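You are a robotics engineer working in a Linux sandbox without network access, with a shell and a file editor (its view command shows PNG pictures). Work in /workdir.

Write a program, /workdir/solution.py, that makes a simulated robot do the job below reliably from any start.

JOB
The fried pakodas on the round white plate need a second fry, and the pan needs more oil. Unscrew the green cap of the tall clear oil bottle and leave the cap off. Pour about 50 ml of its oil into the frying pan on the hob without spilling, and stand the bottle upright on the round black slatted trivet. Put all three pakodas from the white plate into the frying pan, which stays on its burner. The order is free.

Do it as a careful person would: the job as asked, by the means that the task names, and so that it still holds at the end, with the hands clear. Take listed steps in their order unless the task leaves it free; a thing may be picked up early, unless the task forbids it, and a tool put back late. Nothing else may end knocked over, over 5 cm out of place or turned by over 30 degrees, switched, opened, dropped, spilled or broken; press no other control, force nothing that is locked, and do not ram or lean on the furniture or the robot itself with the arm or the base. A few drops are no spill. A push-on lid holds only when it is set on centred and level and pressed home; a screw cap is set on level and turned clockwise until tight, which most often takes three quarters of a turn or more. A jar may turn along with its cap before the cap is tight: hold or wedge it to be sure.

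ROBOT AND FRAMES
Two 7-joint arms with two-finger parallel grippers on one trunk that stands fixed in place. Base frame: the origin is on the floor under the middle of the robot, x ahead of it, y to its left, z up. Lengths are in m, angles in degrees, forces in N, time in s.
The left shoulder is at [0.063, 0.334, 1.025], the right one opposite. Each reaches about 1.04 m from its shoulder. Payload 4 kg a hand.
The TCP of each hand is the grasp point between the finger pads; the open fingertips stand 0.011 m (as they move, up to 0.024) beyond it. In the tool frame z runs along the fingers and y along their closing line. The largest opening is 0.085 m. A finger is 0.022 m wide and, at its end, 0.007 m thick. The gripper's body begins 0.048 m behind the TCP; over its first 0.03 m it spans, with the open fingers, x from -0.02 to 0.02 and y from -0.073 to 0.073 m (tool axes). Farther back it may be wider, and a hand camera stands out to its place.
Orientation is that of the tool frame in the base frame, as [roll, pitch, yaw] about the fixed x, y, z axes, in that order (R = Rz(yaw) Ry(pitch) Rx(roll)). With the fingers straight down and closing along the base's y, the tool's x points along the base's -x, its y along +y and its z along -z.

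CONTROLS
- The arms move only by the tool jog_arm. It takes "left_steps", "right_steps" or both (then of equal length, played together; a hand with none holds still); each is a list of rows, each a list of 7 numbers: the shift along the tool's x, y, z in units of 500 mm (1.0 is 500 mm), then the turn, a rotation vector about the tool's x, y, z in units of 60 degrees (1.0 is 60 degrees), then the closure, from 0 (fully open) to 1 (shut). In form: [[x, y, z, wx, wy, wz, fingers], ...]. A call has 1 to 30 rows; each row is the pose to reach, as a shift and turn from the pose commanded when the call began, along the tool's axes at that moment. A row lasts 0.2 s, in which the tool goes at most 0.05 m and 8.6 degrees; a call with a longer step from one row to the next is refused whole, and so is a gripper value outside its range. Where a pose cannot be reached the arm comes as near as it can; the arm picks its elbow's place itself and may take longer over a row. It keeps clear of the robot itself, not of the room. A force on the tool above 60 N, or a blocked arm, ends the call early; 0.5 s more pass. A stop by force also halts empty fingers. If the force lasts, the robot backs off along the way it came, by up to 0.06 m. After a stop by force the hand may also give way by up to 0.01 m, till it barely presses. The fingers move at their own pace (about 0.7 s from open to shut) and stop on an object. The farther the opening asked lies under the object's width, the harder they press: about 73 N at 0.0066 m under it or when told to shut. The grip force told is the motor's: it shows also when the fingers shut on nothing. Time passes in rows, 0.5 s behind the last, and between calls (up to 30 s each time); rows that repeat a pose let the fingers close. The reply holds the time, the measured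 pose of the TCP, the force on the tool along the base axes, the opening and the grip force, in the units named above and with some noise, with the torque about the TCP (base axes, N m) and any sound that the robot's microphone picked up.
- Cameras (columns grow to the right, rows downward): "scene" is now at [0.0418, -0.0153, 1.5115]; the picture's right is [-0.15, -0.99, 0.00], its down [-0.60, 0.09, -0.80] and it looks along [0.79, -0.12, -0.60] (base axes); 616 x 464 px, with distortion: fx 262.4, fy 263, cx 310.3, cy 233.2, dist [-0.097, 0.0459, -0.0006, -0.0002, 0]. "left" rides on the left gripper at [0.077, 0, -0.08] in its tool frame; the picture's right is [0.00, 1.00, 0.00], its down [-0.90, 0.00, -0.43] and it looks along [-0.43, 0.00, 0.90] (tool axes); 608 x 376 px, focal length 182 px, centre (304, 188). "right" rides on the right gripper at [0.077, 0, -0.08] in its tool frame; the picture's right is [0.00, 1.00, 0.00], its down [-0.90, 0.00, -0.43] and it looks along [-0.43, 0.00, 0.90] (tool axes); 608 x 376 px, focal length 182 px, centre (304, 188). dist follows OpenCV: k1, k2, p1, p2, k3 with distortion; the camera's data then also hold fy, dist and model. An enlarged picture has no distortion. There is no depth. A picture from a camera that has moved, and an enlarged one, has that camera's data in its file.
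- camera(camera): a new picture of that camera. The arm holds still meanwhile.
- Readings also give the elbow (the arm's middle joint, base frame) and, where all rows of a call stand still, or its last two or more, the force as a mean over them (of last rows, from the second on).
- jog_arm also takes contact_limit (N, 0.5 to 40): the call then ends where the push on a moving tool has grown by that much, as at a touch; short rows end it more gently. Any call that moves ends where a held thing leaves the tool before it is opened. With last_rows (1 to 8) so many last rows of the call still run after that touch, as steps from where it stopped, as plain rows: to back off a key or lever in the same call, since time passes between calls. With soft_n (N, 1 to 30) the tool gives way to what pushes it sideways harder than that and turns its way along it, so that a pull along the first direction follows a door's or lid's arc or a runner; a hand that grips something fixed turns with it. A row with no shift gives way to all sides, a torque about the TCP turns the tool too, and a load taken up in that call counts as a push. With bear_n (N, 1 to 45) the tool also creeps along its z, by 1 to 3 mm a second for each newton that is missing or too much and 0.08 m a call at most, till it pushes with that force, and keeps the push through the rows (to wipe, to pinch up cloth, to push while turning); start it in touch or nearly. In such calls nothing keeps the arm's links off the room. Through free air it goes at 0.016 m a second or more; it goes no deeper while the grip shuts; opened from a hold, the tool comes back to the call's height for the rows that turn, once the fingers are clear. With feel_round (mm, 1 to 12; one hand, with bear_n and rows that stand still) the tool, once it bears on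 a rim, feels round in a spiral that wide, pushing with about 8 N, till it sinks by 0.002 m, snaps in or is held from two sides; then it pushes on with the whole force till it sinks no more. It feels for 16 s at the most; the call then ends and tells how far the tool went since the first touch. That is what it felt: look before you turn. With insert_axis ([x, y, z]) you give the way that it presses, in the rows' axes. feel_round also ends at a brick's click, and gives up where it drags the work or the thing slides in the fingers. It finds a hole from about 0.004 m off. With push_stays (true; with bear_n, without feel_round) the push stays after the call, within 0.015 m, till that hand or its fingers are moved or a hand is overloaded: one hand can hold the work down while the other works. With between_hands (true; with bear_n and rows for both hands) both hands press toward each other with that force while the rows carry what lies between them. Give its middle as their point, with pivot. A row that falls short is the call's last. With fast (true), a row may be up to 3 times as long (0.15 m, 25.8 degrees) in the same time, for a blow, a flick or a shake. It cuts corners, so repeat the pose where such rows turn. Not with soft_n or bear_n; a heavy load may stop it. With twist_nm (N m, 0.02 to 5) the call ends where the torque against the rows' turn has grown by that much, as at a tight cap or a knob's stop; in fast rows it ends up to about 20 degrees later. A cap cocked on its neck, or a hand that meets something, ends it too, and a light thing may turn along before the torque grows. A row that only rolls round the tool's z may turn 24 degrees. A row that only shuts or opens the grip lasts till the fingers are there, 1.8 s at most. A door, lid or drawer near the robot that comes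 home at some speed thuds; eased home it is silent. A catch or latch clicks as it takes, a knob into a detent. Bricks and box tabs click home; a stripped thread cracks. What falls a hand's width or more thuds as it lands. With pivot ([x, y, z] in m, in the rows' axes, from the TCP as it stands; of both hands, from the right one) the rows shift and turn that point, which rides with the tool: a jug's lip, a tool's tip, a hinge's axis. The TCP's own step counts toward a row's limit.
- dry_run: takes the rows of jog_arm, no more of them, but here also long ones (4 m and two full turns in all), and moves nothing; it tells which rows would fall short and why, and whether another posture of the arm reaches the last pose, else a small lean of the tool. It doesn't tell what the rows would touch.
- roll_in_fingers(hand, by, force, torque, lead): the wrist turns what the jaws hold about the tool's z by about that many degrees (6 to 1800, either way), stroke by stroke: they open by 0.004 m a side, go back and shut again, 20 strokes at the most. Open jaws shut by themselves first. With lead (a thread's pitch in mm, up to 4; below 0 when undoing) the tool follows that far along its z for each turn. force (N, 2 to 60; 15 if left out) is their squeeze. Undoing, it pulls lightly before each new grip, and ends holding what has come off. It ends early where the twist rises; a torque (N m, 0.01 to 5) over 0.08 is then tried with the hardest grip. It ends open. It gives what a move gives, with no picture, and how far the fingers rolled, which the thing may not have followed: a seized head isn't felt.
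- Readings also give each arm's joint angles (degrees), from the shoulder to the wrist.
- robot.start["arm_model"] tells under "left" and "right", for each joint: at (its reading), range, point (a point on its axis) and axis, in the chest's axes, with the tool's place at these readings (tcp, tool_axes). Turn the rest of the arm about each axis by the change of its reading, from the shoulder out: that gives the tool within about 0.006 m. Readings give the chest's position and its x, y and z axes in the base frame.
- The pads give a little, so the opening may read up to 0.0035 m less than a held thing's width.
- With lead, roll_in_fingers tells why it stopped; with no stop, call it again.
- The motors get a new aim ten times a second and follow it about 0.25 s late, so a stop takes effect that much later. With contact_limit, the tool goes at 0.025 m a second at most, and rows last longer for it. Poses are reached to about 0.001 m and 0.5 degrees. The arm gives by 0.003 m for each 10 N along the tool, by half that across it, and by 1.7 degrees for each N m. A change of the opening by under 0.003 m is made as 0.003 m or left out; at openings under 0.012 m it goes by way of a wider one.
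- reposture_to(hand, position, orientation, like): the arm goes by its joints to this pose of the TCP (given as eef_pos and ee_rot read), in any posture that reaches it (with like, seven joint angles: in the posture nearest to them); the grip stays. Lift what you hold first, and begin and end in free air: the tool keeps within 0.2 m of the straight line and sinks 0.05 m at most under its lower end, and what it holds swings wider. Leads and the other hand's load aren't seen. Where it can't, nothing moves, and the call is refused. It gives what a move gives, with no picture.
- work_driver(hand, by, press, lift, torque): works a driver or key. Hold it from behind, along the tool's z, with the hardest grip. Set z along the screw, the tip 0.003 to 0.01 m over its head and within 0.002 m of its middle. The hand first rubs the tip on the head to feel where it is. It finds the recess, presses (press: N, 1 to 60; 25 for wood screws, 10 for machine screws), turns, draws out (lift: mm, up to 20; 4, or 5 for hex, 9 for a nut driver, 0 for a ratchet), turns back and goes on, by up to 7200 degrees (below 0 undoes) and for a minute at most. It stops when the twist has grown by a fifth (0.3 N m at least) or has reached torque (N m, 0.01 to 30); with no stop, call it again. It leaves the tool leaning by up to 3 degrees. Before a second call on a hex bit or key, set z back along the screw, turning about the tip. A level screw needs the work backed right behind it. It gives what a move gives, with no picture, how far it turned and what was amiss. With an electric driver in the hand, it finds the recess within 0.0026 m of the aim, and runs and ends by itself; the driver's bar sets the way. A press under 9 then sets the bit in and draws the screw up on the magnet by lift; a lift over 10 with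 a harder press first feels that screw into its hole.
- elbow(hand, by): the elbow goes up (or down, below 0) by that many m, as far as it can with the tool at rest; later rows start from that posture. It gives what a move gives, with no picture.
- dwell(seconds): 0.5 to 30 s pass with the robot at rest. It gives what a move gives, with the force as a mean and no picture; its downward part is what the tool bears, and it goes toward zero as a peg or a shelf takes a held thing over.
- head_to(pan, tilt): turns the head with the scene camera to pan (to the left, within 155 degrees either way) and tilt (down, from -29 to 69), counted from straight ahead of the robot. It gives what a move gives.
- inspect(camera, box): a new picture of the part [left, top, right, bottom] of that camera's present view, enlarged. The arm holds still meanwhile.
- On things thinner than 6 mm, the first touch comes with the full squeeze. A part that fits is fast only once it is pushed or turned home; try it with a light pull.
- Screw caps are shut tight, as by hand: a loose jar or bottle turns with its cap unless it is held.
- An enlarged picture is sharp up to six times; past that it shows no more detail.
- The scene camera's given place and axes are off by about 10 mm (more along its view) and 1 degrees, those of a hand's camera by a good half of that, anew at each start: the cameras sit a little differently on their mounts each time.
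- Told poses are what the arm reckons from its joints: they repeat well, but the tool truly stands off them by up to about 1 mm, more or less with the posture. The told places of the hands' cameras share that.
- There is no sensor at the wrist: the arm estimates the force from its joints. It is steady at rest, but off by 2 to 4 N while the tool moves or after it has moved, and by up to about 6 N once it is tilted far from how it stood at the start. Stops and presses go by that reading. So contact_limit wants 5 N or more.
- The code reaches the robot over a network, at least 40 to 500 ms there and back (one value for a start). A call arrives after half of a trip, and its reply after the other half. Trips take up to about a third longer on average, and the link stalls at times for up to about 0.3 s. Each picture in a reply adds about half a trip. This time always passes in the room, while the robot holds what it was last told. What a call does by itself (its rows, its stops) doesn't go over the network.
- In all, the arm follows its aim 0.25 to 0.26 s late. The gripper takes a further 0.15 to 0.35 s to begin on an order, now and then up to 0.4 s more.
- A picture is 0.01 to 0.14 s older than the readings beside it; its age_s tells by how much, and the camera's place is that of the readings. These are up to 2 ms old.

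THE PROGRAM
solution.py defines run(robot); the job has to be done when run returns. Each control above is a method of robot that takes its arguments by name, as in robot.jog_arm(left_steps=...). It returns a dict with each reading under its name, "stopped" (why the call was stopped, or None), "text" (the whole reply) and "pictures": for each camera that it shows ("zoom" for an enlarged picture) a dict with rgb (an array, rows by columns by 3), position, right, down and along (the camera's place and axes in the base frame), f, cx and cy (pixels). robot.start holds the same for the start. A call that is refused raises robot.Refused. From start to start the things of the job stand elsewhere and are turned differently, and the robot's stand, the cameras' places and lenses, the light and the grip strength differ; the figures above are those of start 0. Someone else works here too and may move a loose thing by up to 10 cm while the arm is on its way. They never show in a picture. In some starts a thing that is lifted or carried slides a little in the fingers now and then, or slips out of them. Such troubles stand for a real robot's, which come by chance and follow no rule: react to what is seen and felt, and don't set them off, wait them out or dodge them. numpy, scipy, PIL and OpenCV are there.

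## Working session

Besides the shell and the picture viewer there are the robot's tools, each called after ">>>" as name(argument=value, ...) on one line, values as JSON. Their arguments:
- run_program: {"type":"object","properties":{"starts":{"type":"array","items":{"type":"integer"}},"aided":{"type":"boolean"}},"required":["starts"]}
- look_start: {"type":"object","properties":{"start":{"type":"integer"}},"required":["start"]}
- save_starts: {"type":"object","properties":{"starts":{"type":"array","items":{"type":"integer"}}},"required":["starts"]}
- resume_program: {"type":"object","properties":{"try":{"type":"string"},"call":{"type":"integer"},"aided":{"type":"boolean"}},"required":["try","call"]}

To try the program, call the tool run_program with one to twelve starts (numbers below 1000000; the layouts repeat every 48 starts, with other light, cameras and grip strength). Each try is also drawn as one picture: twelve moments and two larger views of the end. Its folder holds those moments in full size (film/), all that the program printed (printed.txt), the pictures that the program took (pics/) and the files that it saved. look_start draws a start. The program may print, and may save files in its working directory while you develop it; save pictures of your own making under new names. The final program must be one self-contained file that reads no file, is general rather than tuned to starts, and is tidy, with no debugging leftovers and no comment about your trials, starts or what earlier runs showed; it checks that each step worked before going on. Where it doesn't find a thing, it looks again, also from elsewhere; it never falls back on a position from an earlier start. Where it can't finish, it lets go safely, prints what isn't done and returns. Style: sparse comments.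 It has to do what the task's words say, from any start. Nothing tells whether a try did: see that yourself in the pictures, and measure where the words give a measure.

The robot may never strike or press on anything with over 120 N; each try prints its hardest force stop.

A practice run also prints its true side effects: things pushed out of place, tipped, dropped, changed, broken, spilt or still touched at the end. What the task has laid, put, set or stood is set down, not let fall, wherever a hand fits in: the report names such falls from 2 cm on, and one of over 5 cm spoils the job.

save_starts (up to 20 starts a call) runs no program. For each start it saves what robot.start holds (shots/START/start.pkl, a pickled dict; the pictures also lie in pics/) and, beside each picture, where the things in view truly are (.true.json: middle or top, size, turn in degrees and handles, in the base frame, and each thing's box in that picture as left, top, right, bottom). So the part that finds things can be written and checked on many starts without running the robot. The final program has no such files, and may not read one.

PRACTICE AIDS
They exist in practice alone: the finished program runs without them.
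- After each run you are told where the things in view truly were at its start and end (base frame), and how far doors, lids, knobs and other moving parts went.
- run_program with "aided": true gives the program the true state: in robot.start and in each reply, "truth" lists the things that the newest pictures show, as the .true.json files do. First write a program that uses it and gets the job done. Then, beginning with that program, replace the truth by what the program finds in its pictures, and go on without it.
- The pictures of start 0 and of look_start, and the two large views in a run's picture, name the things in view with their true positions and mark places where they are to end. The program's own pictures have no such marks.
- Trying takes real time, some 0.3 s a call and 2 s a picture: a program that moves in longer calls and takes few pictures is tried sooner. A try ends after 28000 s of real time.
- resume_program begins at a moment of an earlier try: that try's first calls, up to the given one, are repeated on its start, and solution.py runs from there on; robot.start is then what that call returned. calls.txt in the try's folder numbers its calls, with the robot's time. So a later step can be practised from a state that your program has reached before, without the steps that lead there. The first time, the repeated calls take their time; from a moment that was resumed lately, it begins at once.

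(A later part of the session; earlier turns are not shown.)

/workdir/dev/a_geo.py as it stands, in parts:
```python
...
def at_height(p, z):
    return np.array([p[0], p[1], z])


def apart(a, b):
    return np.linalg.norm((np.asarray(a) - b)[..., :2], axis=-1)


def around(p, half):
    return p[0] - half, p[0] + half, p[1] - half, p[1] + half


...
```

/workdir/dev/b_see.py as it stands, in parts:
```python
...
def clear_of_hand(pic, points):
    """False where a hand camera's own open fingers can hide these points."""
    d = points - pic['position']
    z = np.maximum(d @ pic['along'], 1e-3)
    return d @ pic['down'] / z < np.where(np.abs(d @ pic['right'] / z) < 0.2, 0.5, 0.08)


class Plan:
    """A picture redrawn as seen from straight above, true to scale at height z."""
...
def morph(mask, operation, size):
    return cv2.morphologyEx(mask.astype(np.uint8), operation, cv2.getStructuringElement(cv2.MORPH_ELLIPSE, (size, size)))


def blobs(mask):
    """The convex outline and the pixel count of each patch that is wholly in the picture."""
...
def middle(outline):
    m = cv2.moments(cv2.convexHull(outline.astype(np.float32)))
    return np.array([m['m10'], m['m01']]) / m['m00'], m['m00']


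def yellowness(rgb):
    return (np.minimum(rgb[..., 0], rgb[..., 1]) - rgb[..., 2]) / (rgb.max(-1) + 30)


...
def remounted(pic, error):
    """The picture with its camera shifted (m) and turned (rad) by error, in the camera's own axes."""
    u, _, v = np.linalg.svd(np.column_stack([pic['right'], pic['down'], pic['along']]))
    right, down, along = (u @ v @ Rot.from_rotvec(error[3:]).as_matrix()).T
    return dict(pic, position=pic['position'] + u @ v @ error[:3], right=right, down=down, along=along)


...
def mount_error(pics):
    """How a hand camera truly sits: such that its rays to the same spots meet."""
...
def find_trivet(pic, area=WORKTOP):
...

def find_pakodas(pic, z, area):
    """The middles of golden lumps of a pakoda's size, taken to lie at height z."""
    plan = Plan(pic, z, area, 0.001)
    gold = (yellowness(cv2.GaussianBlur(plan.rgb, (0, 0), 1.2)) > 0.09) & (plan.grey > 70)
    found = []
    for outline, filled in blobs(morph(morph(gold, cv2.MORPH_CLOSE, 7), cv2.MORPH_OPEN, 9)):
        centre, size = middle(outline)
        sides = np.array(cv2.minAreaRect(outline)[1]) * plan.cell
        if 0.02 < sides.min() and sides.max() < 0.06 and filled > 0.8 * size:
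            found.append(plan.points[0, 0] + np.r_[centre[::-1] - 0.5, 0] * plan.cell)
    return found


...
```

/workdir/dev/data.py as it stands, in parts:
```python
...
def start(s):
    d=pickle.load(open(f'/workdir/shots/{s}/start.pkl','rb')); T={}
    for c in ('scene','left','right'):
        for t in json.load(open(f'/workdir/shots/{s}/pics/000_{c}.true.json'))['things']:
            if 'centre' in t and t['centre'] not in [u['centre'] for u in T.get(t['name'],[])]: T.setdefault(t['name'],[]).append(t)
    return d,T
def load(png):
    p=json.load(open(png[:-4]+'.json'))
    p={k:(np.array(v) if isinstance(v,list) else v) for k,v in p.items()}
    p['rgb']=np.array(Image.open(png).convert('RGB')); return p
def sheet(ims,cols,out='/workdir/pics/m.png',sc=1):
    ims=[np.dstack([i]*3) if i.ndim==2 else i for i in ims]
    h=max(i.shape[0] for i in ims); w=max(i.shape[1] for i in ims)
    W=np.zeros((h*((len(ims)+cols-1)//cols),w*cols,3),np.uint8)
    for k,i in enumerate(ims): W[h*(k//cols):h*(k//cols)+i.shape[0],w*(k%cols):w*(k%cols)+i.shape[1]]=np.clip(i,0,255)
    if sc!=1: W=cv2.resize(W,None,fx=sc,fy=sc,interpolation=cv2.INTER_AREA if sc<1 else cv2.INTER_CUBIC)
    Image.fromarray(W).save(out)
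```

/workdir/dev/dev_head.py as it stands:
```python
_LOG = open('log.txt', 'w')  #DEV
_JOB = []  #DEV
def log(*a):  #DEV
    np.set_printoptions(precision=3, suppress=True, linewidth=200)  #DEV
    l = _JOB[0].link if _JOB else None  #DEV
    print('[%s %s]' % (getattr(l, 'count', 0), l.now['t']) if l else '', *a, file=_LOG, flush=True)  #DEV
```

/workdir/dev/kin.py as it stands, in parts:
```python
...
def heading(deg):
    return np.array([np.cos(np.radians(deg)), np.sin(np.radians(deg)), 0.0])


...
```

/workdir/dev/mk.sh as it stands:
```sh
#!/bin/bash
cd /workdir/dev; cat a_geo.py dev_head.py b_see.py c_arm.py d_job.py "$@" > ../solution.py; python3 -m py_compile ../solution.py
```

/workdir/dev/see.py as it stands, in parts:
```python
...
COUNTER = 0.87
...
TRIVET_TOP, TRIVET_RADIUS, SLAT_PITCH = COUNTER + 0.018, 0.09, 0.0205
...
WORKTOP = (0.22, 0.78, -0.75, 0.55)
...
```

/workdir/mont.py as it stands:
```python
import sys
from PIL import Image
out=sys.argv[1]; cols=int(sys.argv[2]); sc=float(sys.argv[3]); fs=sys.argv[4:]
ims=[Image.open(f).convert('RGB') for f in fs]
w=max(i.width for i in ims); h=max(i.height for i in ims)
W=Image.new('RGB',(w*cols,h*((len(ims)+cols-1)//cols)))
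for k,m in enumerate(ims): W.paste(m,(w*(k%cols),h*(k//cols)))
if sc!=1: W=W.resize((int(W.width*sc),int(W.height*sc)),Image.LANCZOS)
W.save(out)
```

```bash
cd /workdir/runs; ls 006_start8/pics/*.png 007_start8/pics/*.png 009_start8/pics/*.png 010_start8/pics/*.png 011_start8/pics/*.png 012_start1/pics/*.png | sed 's/_start//; s/\/pics//' | tr '\n' ' '; python3 - <<'E'
import pickle
s=pickle.load(open('/workdir/shots/0/start.pkl','rb'))
print(s['arm_model']['left']['range'])
E
python3 /workdir/mont.py /workdir/pics/m.png 3 1 $(ls 012_start1/pics/*.png | tail -5) $(ls 011_start8/pics/*.png | tail -4)
```

```text
0068/000_left.png 0068/000_right.png 0068/000_scene.png 0068/006_left.png 0068/008_left.png 0068/009_zoom.png 0068/013_left.png 0068/015_left.png 0068/023_left.png 0068/024_scene.png 0068/028_right.png 0068/030_right.png 0068/032_scene.png 0078/034_scene.png 0078/037_right.png 0078/039_scene.png 0078/040_zoom.png 0098/112_left.png 0098/122_scene.png 0098/123_zoom.png 0098/124_left.png 0098/131_zoom.png 0098/132_left.png 0098/140_zoom.png 0098/141_left.png 0098/149_zoom.png 0098/150_left.png 0098/158_zoom.png 0098/159_left.png 0098/167_zoom.png 0098/168_left.png 0098/175_zoom.png 0098/176_left.png 0098/184_zoom.png 0098/185_left.png 0098/193_zoom.png 0098/194_left.png 0098/201_zoom.png 0098/202_left.png 0098/210_zoom.png 0098/211_left.png 0098/218_zoom.png 0098/219_left.png 0108/222_left.png 0108/223_scene.png 0108/225_zoom.png 0108/234_zoom.png 0108/236_zoom.png 0108/246_zoom.png 0108/248_zoom.png 0108/258_zoom.png 0108/260_zoom.png 0108/270_zoom.png 0108/272_zoom.png 0108/281_zoom.png 0108/283_zoom.png 0108/293_zoom.png 0108/295_zoom.png 0108/305_zoom.png 0118/000_left.png 0118/000_right.png 0118/000_scene.png 0118/006_left.png 0118/009_left.png 0118/020_zoom.png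 0118/022_zoom.png 0121/000_left.png 0121/000_right.png 0121/000_scene.png 0121/005_left.png 0121/006_zoom.png 0121/009_left.png 0121/012_left.png 0121/015_left.png [[-175.0, 175.0], [-126.0, 126.0], [-175.0, 175.0], [2.0, 145.0], [-175.0, 175.0], [-117.0, 117.0], [-175.0, 175.0]]
```

View /workdir/pics/m.png

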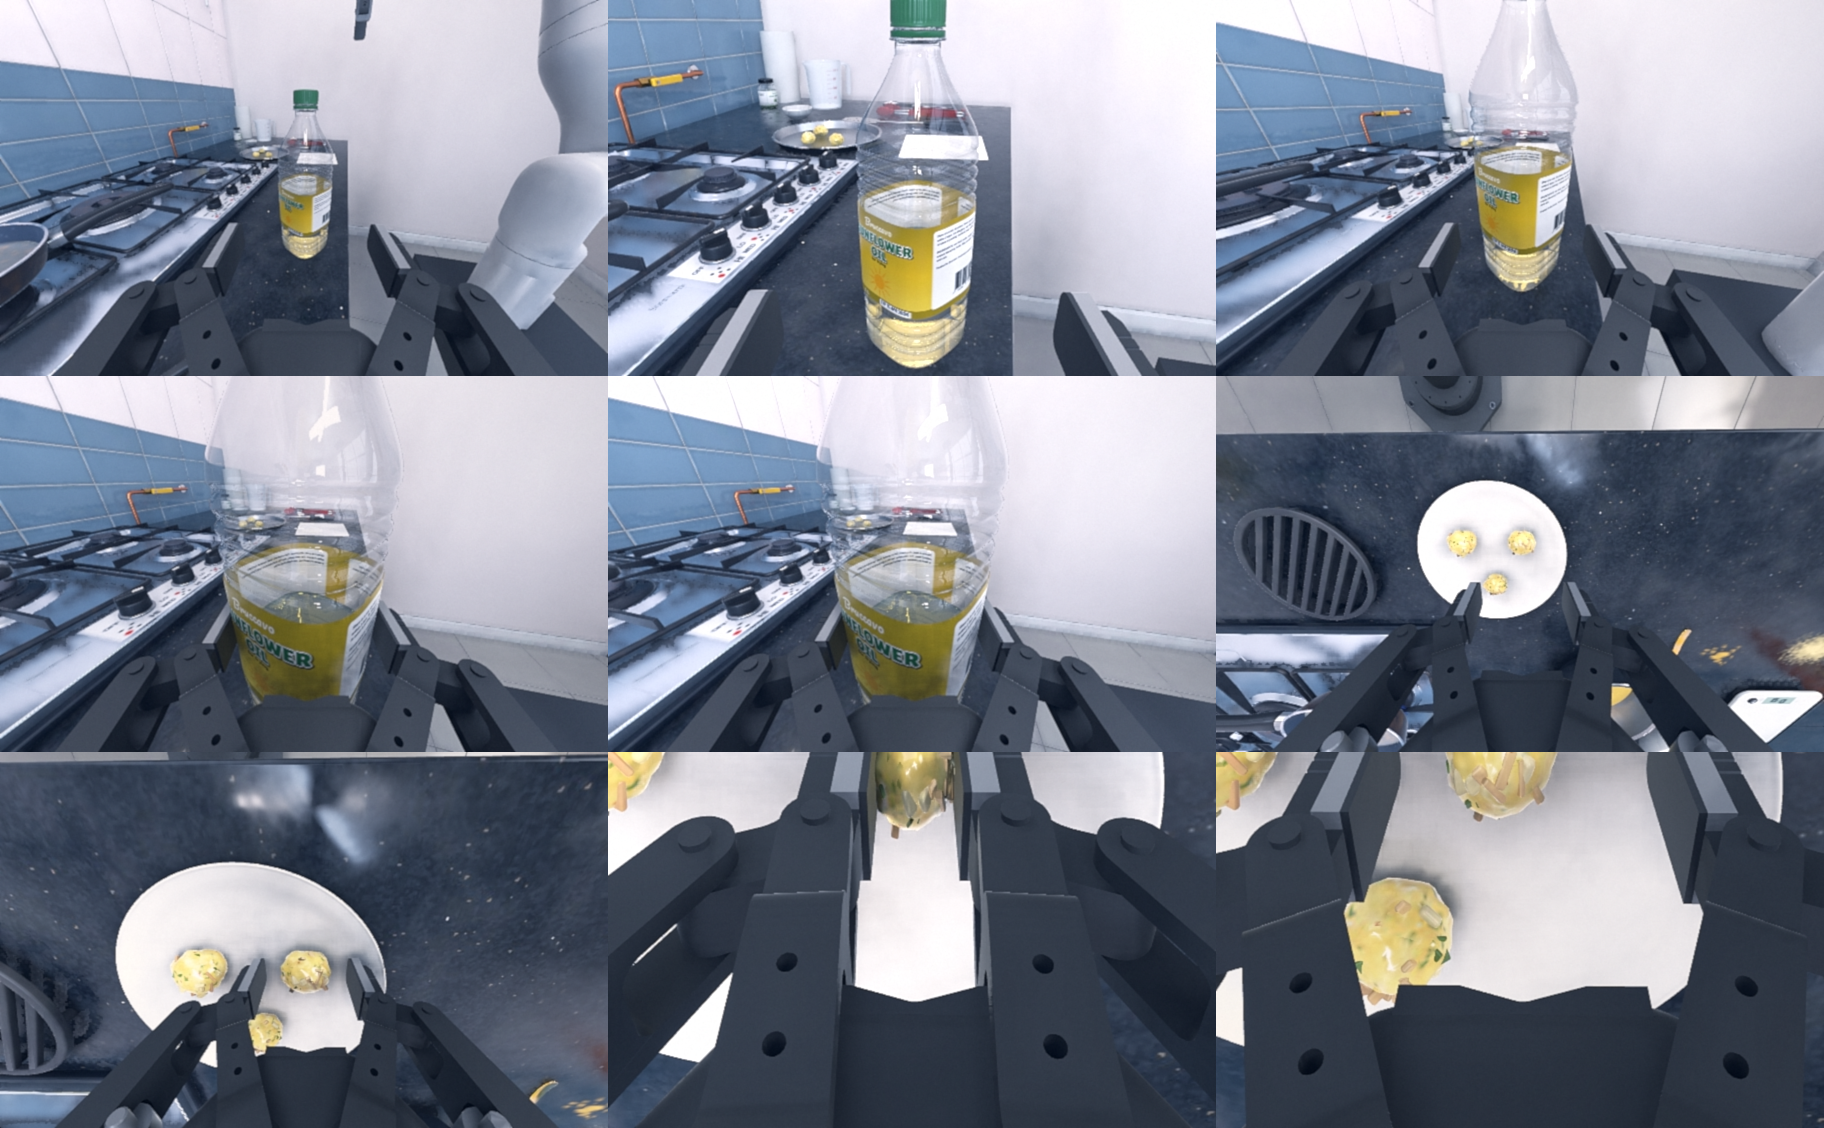

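```bash
cd /workdir/dev; mkdir -p old; mv e[1-8].py kin.py rob.py see.py see2.py t[1-4].py r2.py reach.py old/; cp d_job.py old/d_job_v1.py
python3 - <<'E'
import re
s=open('b_see.py').read()
a=s.index('def find_pakodas'); 
s=s[:a]+'''def golden_patches(pic, z, area):
    """The outline (at height z), the middle and the filled area of each golden patch."""
    plan = Plan(pic, z, area, 0.001)
    gold = (yellowness(cv2.GaussianBlur(plan.rgb, (0, 0), 1.2)) > 0.09) & (plan.grey > 70)
    for outline, filled in blobs(morph(morph(gold, cv2.MORPH_CLOSE, 7), cv2.MORPH_OPEN, 13)):
        outline = plan.points[0, 0, :2] + (outline[:, ::-1] - 0.5) * plan.cell
        yield outline, at_height(middle(outline * 1000)[0] / 1000, z), filled * plan.cell ** 2


def breadth(outline, yaw):
    return np.ptp(outline @ heading(yaw)[:2])


def find_pakodas(pic, z, area):
    """The middle and outline of each golden lump of a pakoda's size, taken to lie at height z."""
    found = []
    for outline, centre, filled in golden_patches(pic, z, area):
        widths = [breadth(outline, yaw) for yaw in range(0, 180, 15)]
        if 0.02 < min(widths) and max(widths) < 0.06 and filled > 0.6 * min(widths) * max(widths):
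            found.append((centre, outline))
    return found


def bare_worktop(pics, bottle, trivet):
    """Points on the worktop, and how far the bare surface reaches round each."""
    plans = [Plan(p, COUNTER, WORKTOP, 0.005) for p in pics]
    points = plans[0].points
    beside = (apart(points, bottle) > 0.06) & (apart(points, bottle) < 0.15)
    dark, seen = [], []
    for pic, plan in zip(pics, plans):
        seen.append(plan.seen & clear_of_hand(pic, points))
        grey = cv2.medianBlur(plan.grey, 3)
        dark.append(seen[-1] & (grey < 1.6 * np.percentile(grey[seen[-1] & beside], 30) + 12)
                    if (seen[-1] & beside).sum() > 100 else seen[-1] & False)
    share = np.sum(dark, (0, 2)) / np.maximum(np.sum(seen, (0, 2)), 1)
    front_edge = np.argmax(share[2:] - share[:-2]) + 1
    bare = (np.any(dark, 0) | (apart(points, bottle) < 0.06)) & (apart(points, trivet) > TRIVET_RADIUS)
    bare[:front_edge + 1] = False
    log('front edge', points[front_edge, 0, 0])  #DEV
    labels = cv2.connectedComponents(morph(bare, cv2.MORPH_OPEN, 7))[1]
    bare = labels == np.argmax(np.bincount(labels.ravel(), labels.ravel() > 0))
    room = cv2.distanceTransform(np.pad(bare, 1).astype(np.uint8), cv2.DIST_L2, 5)[1:-1, 1:-1] * plans[0].cell
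    return points[::2, ::2].reshape(-1, 3), room[::2, ::2].ravel()


'''
open('b_see.py','w').write(s)
E
cat data.py; ls /workdir/runs/013_start2/pics | tr '\n' ' '
```

```text
import pickle,json,numpy as np,cv2
from PIL import Image
def start(s):
    d=pickle.load(open(f'/workdir/shots/{s}/start.pkl','rb')); T={}
    for c in ('scene','left','right'):
        for t in json.load(open(f'/workdir/shots/{s}/pics/000_{c}.true.json'))['things']:
            if 'centre' in t and t['centre'] not in [u['centre'] for u in T.get(t['name'],[])]: T.setdefault(t['name'],[]).append(t)
    return d,T
def load(png):
    p=json.load(open(png[:-4]+'.json'))
    p={k:(np.array(v) if isinstance(v,list) else v) for k,v in p.items()}
    p['rgb']=np.array(Image.open(png).convert('RGB')); return p
def sheet(ims,cols,out='/workdir/pics/m.png',sc=1):
    ims=[np.dstack([i]*3) if i.ndim==2 else i for i in ims]
    h=max(i.shape[0] for i in ims); w=max(i.shape[1] for i in ims)
    W=np.zeros((h*((len(ims)+cols-1)//cols),w*cols,3),np.uint8)
    for k,i in enumerate(ims): W[h*(k//cols):h*(k//cols)+i.shape[0],w*(k%cols):w*(k%cols)+i.shape[1]]=np.clip(i,0,255)
    if sc!=1: W=cv2.resize(W,None,fx=sc,fy=sc,interpolation=cv2.INTER_AREA if sc<1 else cv2.INTER_CUBIC)
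    Image.fromarray(W).save(out)
000_left.json 000_left.png 000_right.json 000_right.png 000_scene.json 000_scene.png 004_right.json 004_right.png 006_right.json 006_right.png 009_right.json 009_right.png 011_right.json 011_right.png 014_right.json 014_right.png 016_left.json 016_left.png 019_left.json 019_left.png 021_left.json 021_left.png 024_left.json 024_left.png 026_left.json 026_left.png 027_scene.json 027_scene.png 
```

```bash
cd /workdir/dev; cat > lib.py <<'E'
import os
os.chdir('/tmp')
exec(open('/workdir/dev/a_geo.py').read()+open('/workdir/dev/dev_head.py').read()+open('/workdir/dev/b_see.py').read())
def log(*a): print(*a)
from data import *
import glob
np.set_printoptions(precision=3,suppress=True,linewidth=200)
E
cat > t5.py <<'E'
from lib import *
ims=[]
for s in (2,14,24,30):
    d,T=start(s)
    pics=[load(f) for f in sorted(glob.glob(f'/workdir/runs/013_start{s}/pics/*right.png'))[1:]]
    e=mount_error(pics); pics=[remounted(p,e) for p in pics]
    b=np.array(T['sunflower oil bottle'][0]['centre']); tr=np.array(T['trivet'][0]['centre'])
    print(s,b,tr,T['frying pan'][0]['centre'][0]+0.034-0.488)
    P,room=bare_worktop(pics,b,tr)
    im=np.clip(room.reshape(60,-1)*2000,0,255); ims.append(cv2.resize(im[::-1,::-1],None,fx=4,fy=4))
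    ims.append(cv2.resize(Plan(pics[2],COUNTER,WORKTOP,0.0025).rgb[::-1,::-1],(ims[-1].shape[1],240)))
sheet(ims,2)
for f in ('028','032','035','069','073','081','084'):
    p=load(f'/workdir/runs/014_start30/pics/{f}_left.png')
    for c,o in find_pakodas(p,0.8885,around([0.56,0.23],0.13)):
        w=[breadth(o,y) for y in range(-90,90,5)]
        print(f,c,'min %.1f at %d max %.1f at %d'%(min(w)*1e3,np.argmin(w)*5-90,max(w)*1e3,np.argmax(w)*5-90))
E
python3 t5.py
```

```text
2 [ 0.536 -0.222  1.006] [0.518 0.021 0.879] 0.3500000000000001
front edge 0.36000000000000015Traceback (most recent call last):
  File "/workdir/dev/t5.py", line 10, in <module>
    im=np.clip(room.reshape(60,-1)*2000,0,255); ims.append(cv2.resize(im[::-1,::-1],None,fx=4,fy=4))
               ~~~~~~~~~~~~^^^^^^^
ValueError: cannot reshape array of size 8235 into shape (60,newaxis)
```

View /workdir/pics/m.png

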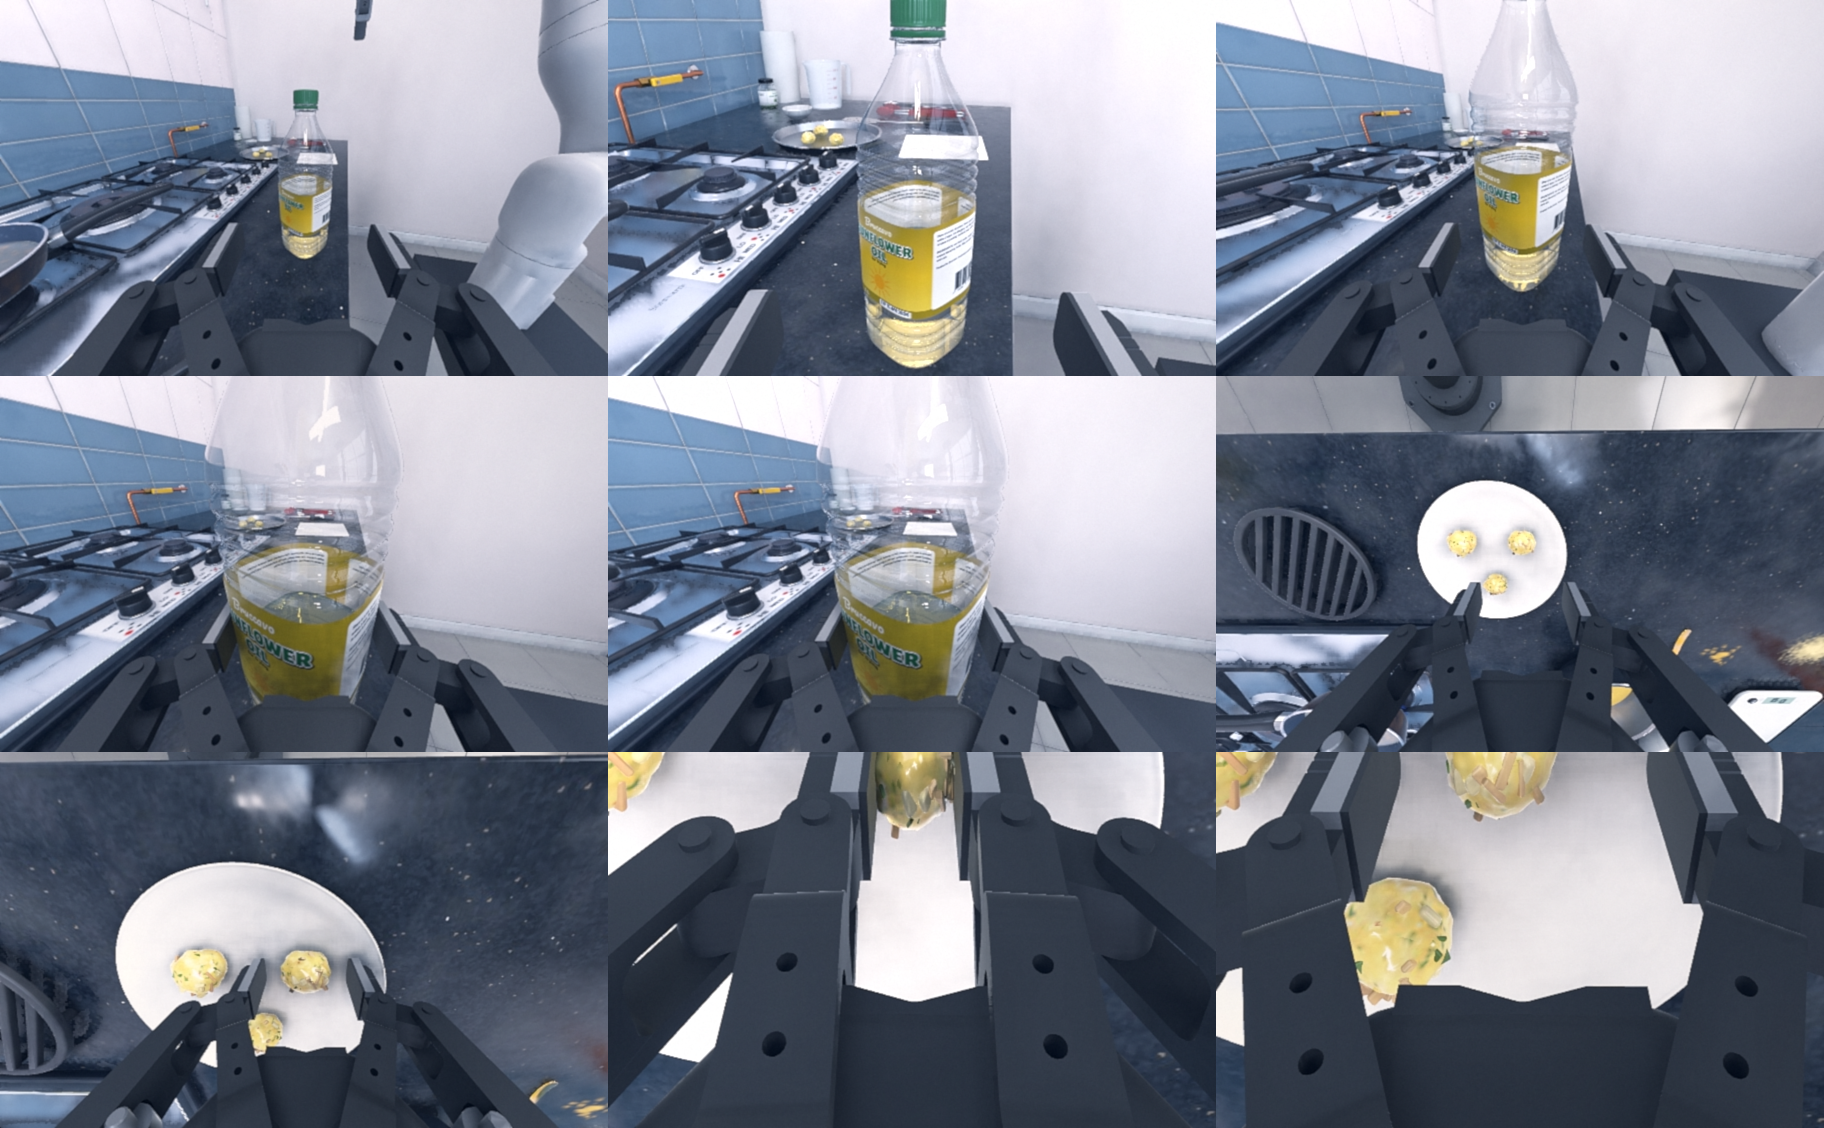

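```bash
cd /workdir/dev; sed -i 's/reshape(60,-1)/reshape(61,-1)/' t5.py; python3 t5.py
```

```text
2 [ 0.536 -0.222  1.006] [0.518 0.021 0.879] 0.3500000000000001
front edge 0.36000000000000015
14 [ 0.48  -0.468  1.006] [ 0.493 -0.213  0.879] 0.3500000000000001
front edge 0.36000000000000015Traceback (most recent call last):
  File "/workdir/dev/t5.py", line 7, in <module>
    b=np.array(T['sunflower oil bottle'][0]['centre']); tr=np.array(T['trivet'][0]['centre'])
                                                                    ~^^^^^^^^^^
KeyError: 'trivet'
```

```bash
cd /workdir/dev; sed -i "s/tr=np.array(T\['trivet'\]\[0\]\['centre'\])/tr=next(t for t in map(find_trivet,pics[::-1]) if t is not None)/" t5.py; python3 t5.py
```

```text
2 [ 0.536 -0.222  1.006] [0.516 0.026 0.888] 0.3500000000000001
front edge 0.36000000000000015
14 [ 0.48  -0.468  1.006] [ 0.494 -0.212  0.888] 0.3500000000000001
front edge 0.36000000000000015
24 [ 0.456 -0.384  1.006] [ 0.601 -0.028  0.888] 0.4
front edge 0.4100000000000002
30 [ 0.574 -0.466  1.006] [ 0.51  -0.044  0.888] 0.4
front edge 0.3950000000000002
028 [0.536 0.268 0.888] min 29.7 at 0 max 36.4 at 70
028 [0.536 0.189 0.888] min 29.7 at 0 max 36.3 at 75
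028 [0.6   0.23  0.888] min 28.7 at 0 max 34.4 at 80
032 [0.535 0.27  0.888] min 32.4 at 15 max 36.4 at 70
032 [0.536 0.191 0.888] min 29.7 at 0 max 37.5 at 70
032 [0.601 0.232 0.888] min 28.7 at 0 max 34.5 at 75
035 [0.535 0.193 0.888] min 30.2 at -65 max 41.8 at 55
035 [0.533 0.264 0.888] min 20.5 at 80 max 35.0 at -10
035 [0.599 0.233 0.888] min 32.9 at -20 max 34.7 at -70
069 [0.535 0.27  0.888] min 32.3 at -20 max 36.0 at 70
069 [0.536 0.191 0.888] min 29.7 at 0 max 37.0 at 70
073 [0.532 0.27  0.888] min 32.6 at 10 max 36.4 at 70
073 [0.533 0.191 0.888] min 30.7 at 0 max 38.9 at 75
081 [0.535 0.27  0.888] min 32.5 at 15 max 36.3 at 75
081 [0.577 0.231 0.888] min 30.7 at 0 max 36.6 at 70
084 [0.533 0.267 0.888] min 24.6 at 85 max 37.7 at -15
084 [0.575 0.232 0.888] min 31.7 at 0 max 37.0 at 75
```

```bash
cd /workdir/dev; cat > t6.py <<'E'
from lib import *
for run in ('013_start30','014_start30'):
    pics=[load(f) for f in sorted(glob.glob(f'/workdir/runs/{run}/pics/*right.png'))[1:6]]
    e=mount_error(pics); print(e*1000)
    for p in pics:
        q=remounted(p,e); print(p['position'],p['along'],find_trivet(p),find_trivet(q))
E
python3 t6.py
```

```text
[ -0.249  -9.776 -16.     -0.457  20.935 -28.   ]
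[ 0.323 -0.45   1.312] [ 0.432 -0.001 -0.902] [ 0.526 -0.074  0.888] [ 0.503 -0.053  0.888]
[ 0.349 -0.392  1.311] [ 0.286 -0.33  -0.9  ] [ 0.522 -0.072  0.888] [ 0.509 -0.045  0.888]
[ 0.35  -0.392  1.31 ] [ 0.28  -0.334 -0.9  ] [ 0.522 -0.071  0.888] [ 0.51  -0.044  0.888]
[ 0.349 -0.39   1.308] [ 0.282 -0.34  -0.897] None None
[ 0.35  -0.39   1.307] [ 0.278 -0.342 -0.897] None None
[ 2.729  1.081  9.115 -0.128  7.195  2.044]
[ 0.355 -0.46   1.317] [ 0.365  0.225 -0.903] [ 0.529 -0.077  0.888] [ 0.528 -0.073  0.888]
[ 0.429 -0.496  1.317] [-0.053  0.427 -0.903] [ 0.537 -0.069  0.888] [ 0.528 -0.072  0.888]
[ 0.495 -0.437  1.317] [-0.419  0.095 -0.903] [ 0.537 -0.059  0.888] [ 0.529 -0.073  0.888]
[ 0.462 -0.355  1.317] [-0.235 -0.365 -0.901] None None
[ 0.559 -0.355  1.345] [ 0.102  0.048 -0.994] [ 0.527 -0.057  0.888] [ 0.531 -0.071  0.888]
```

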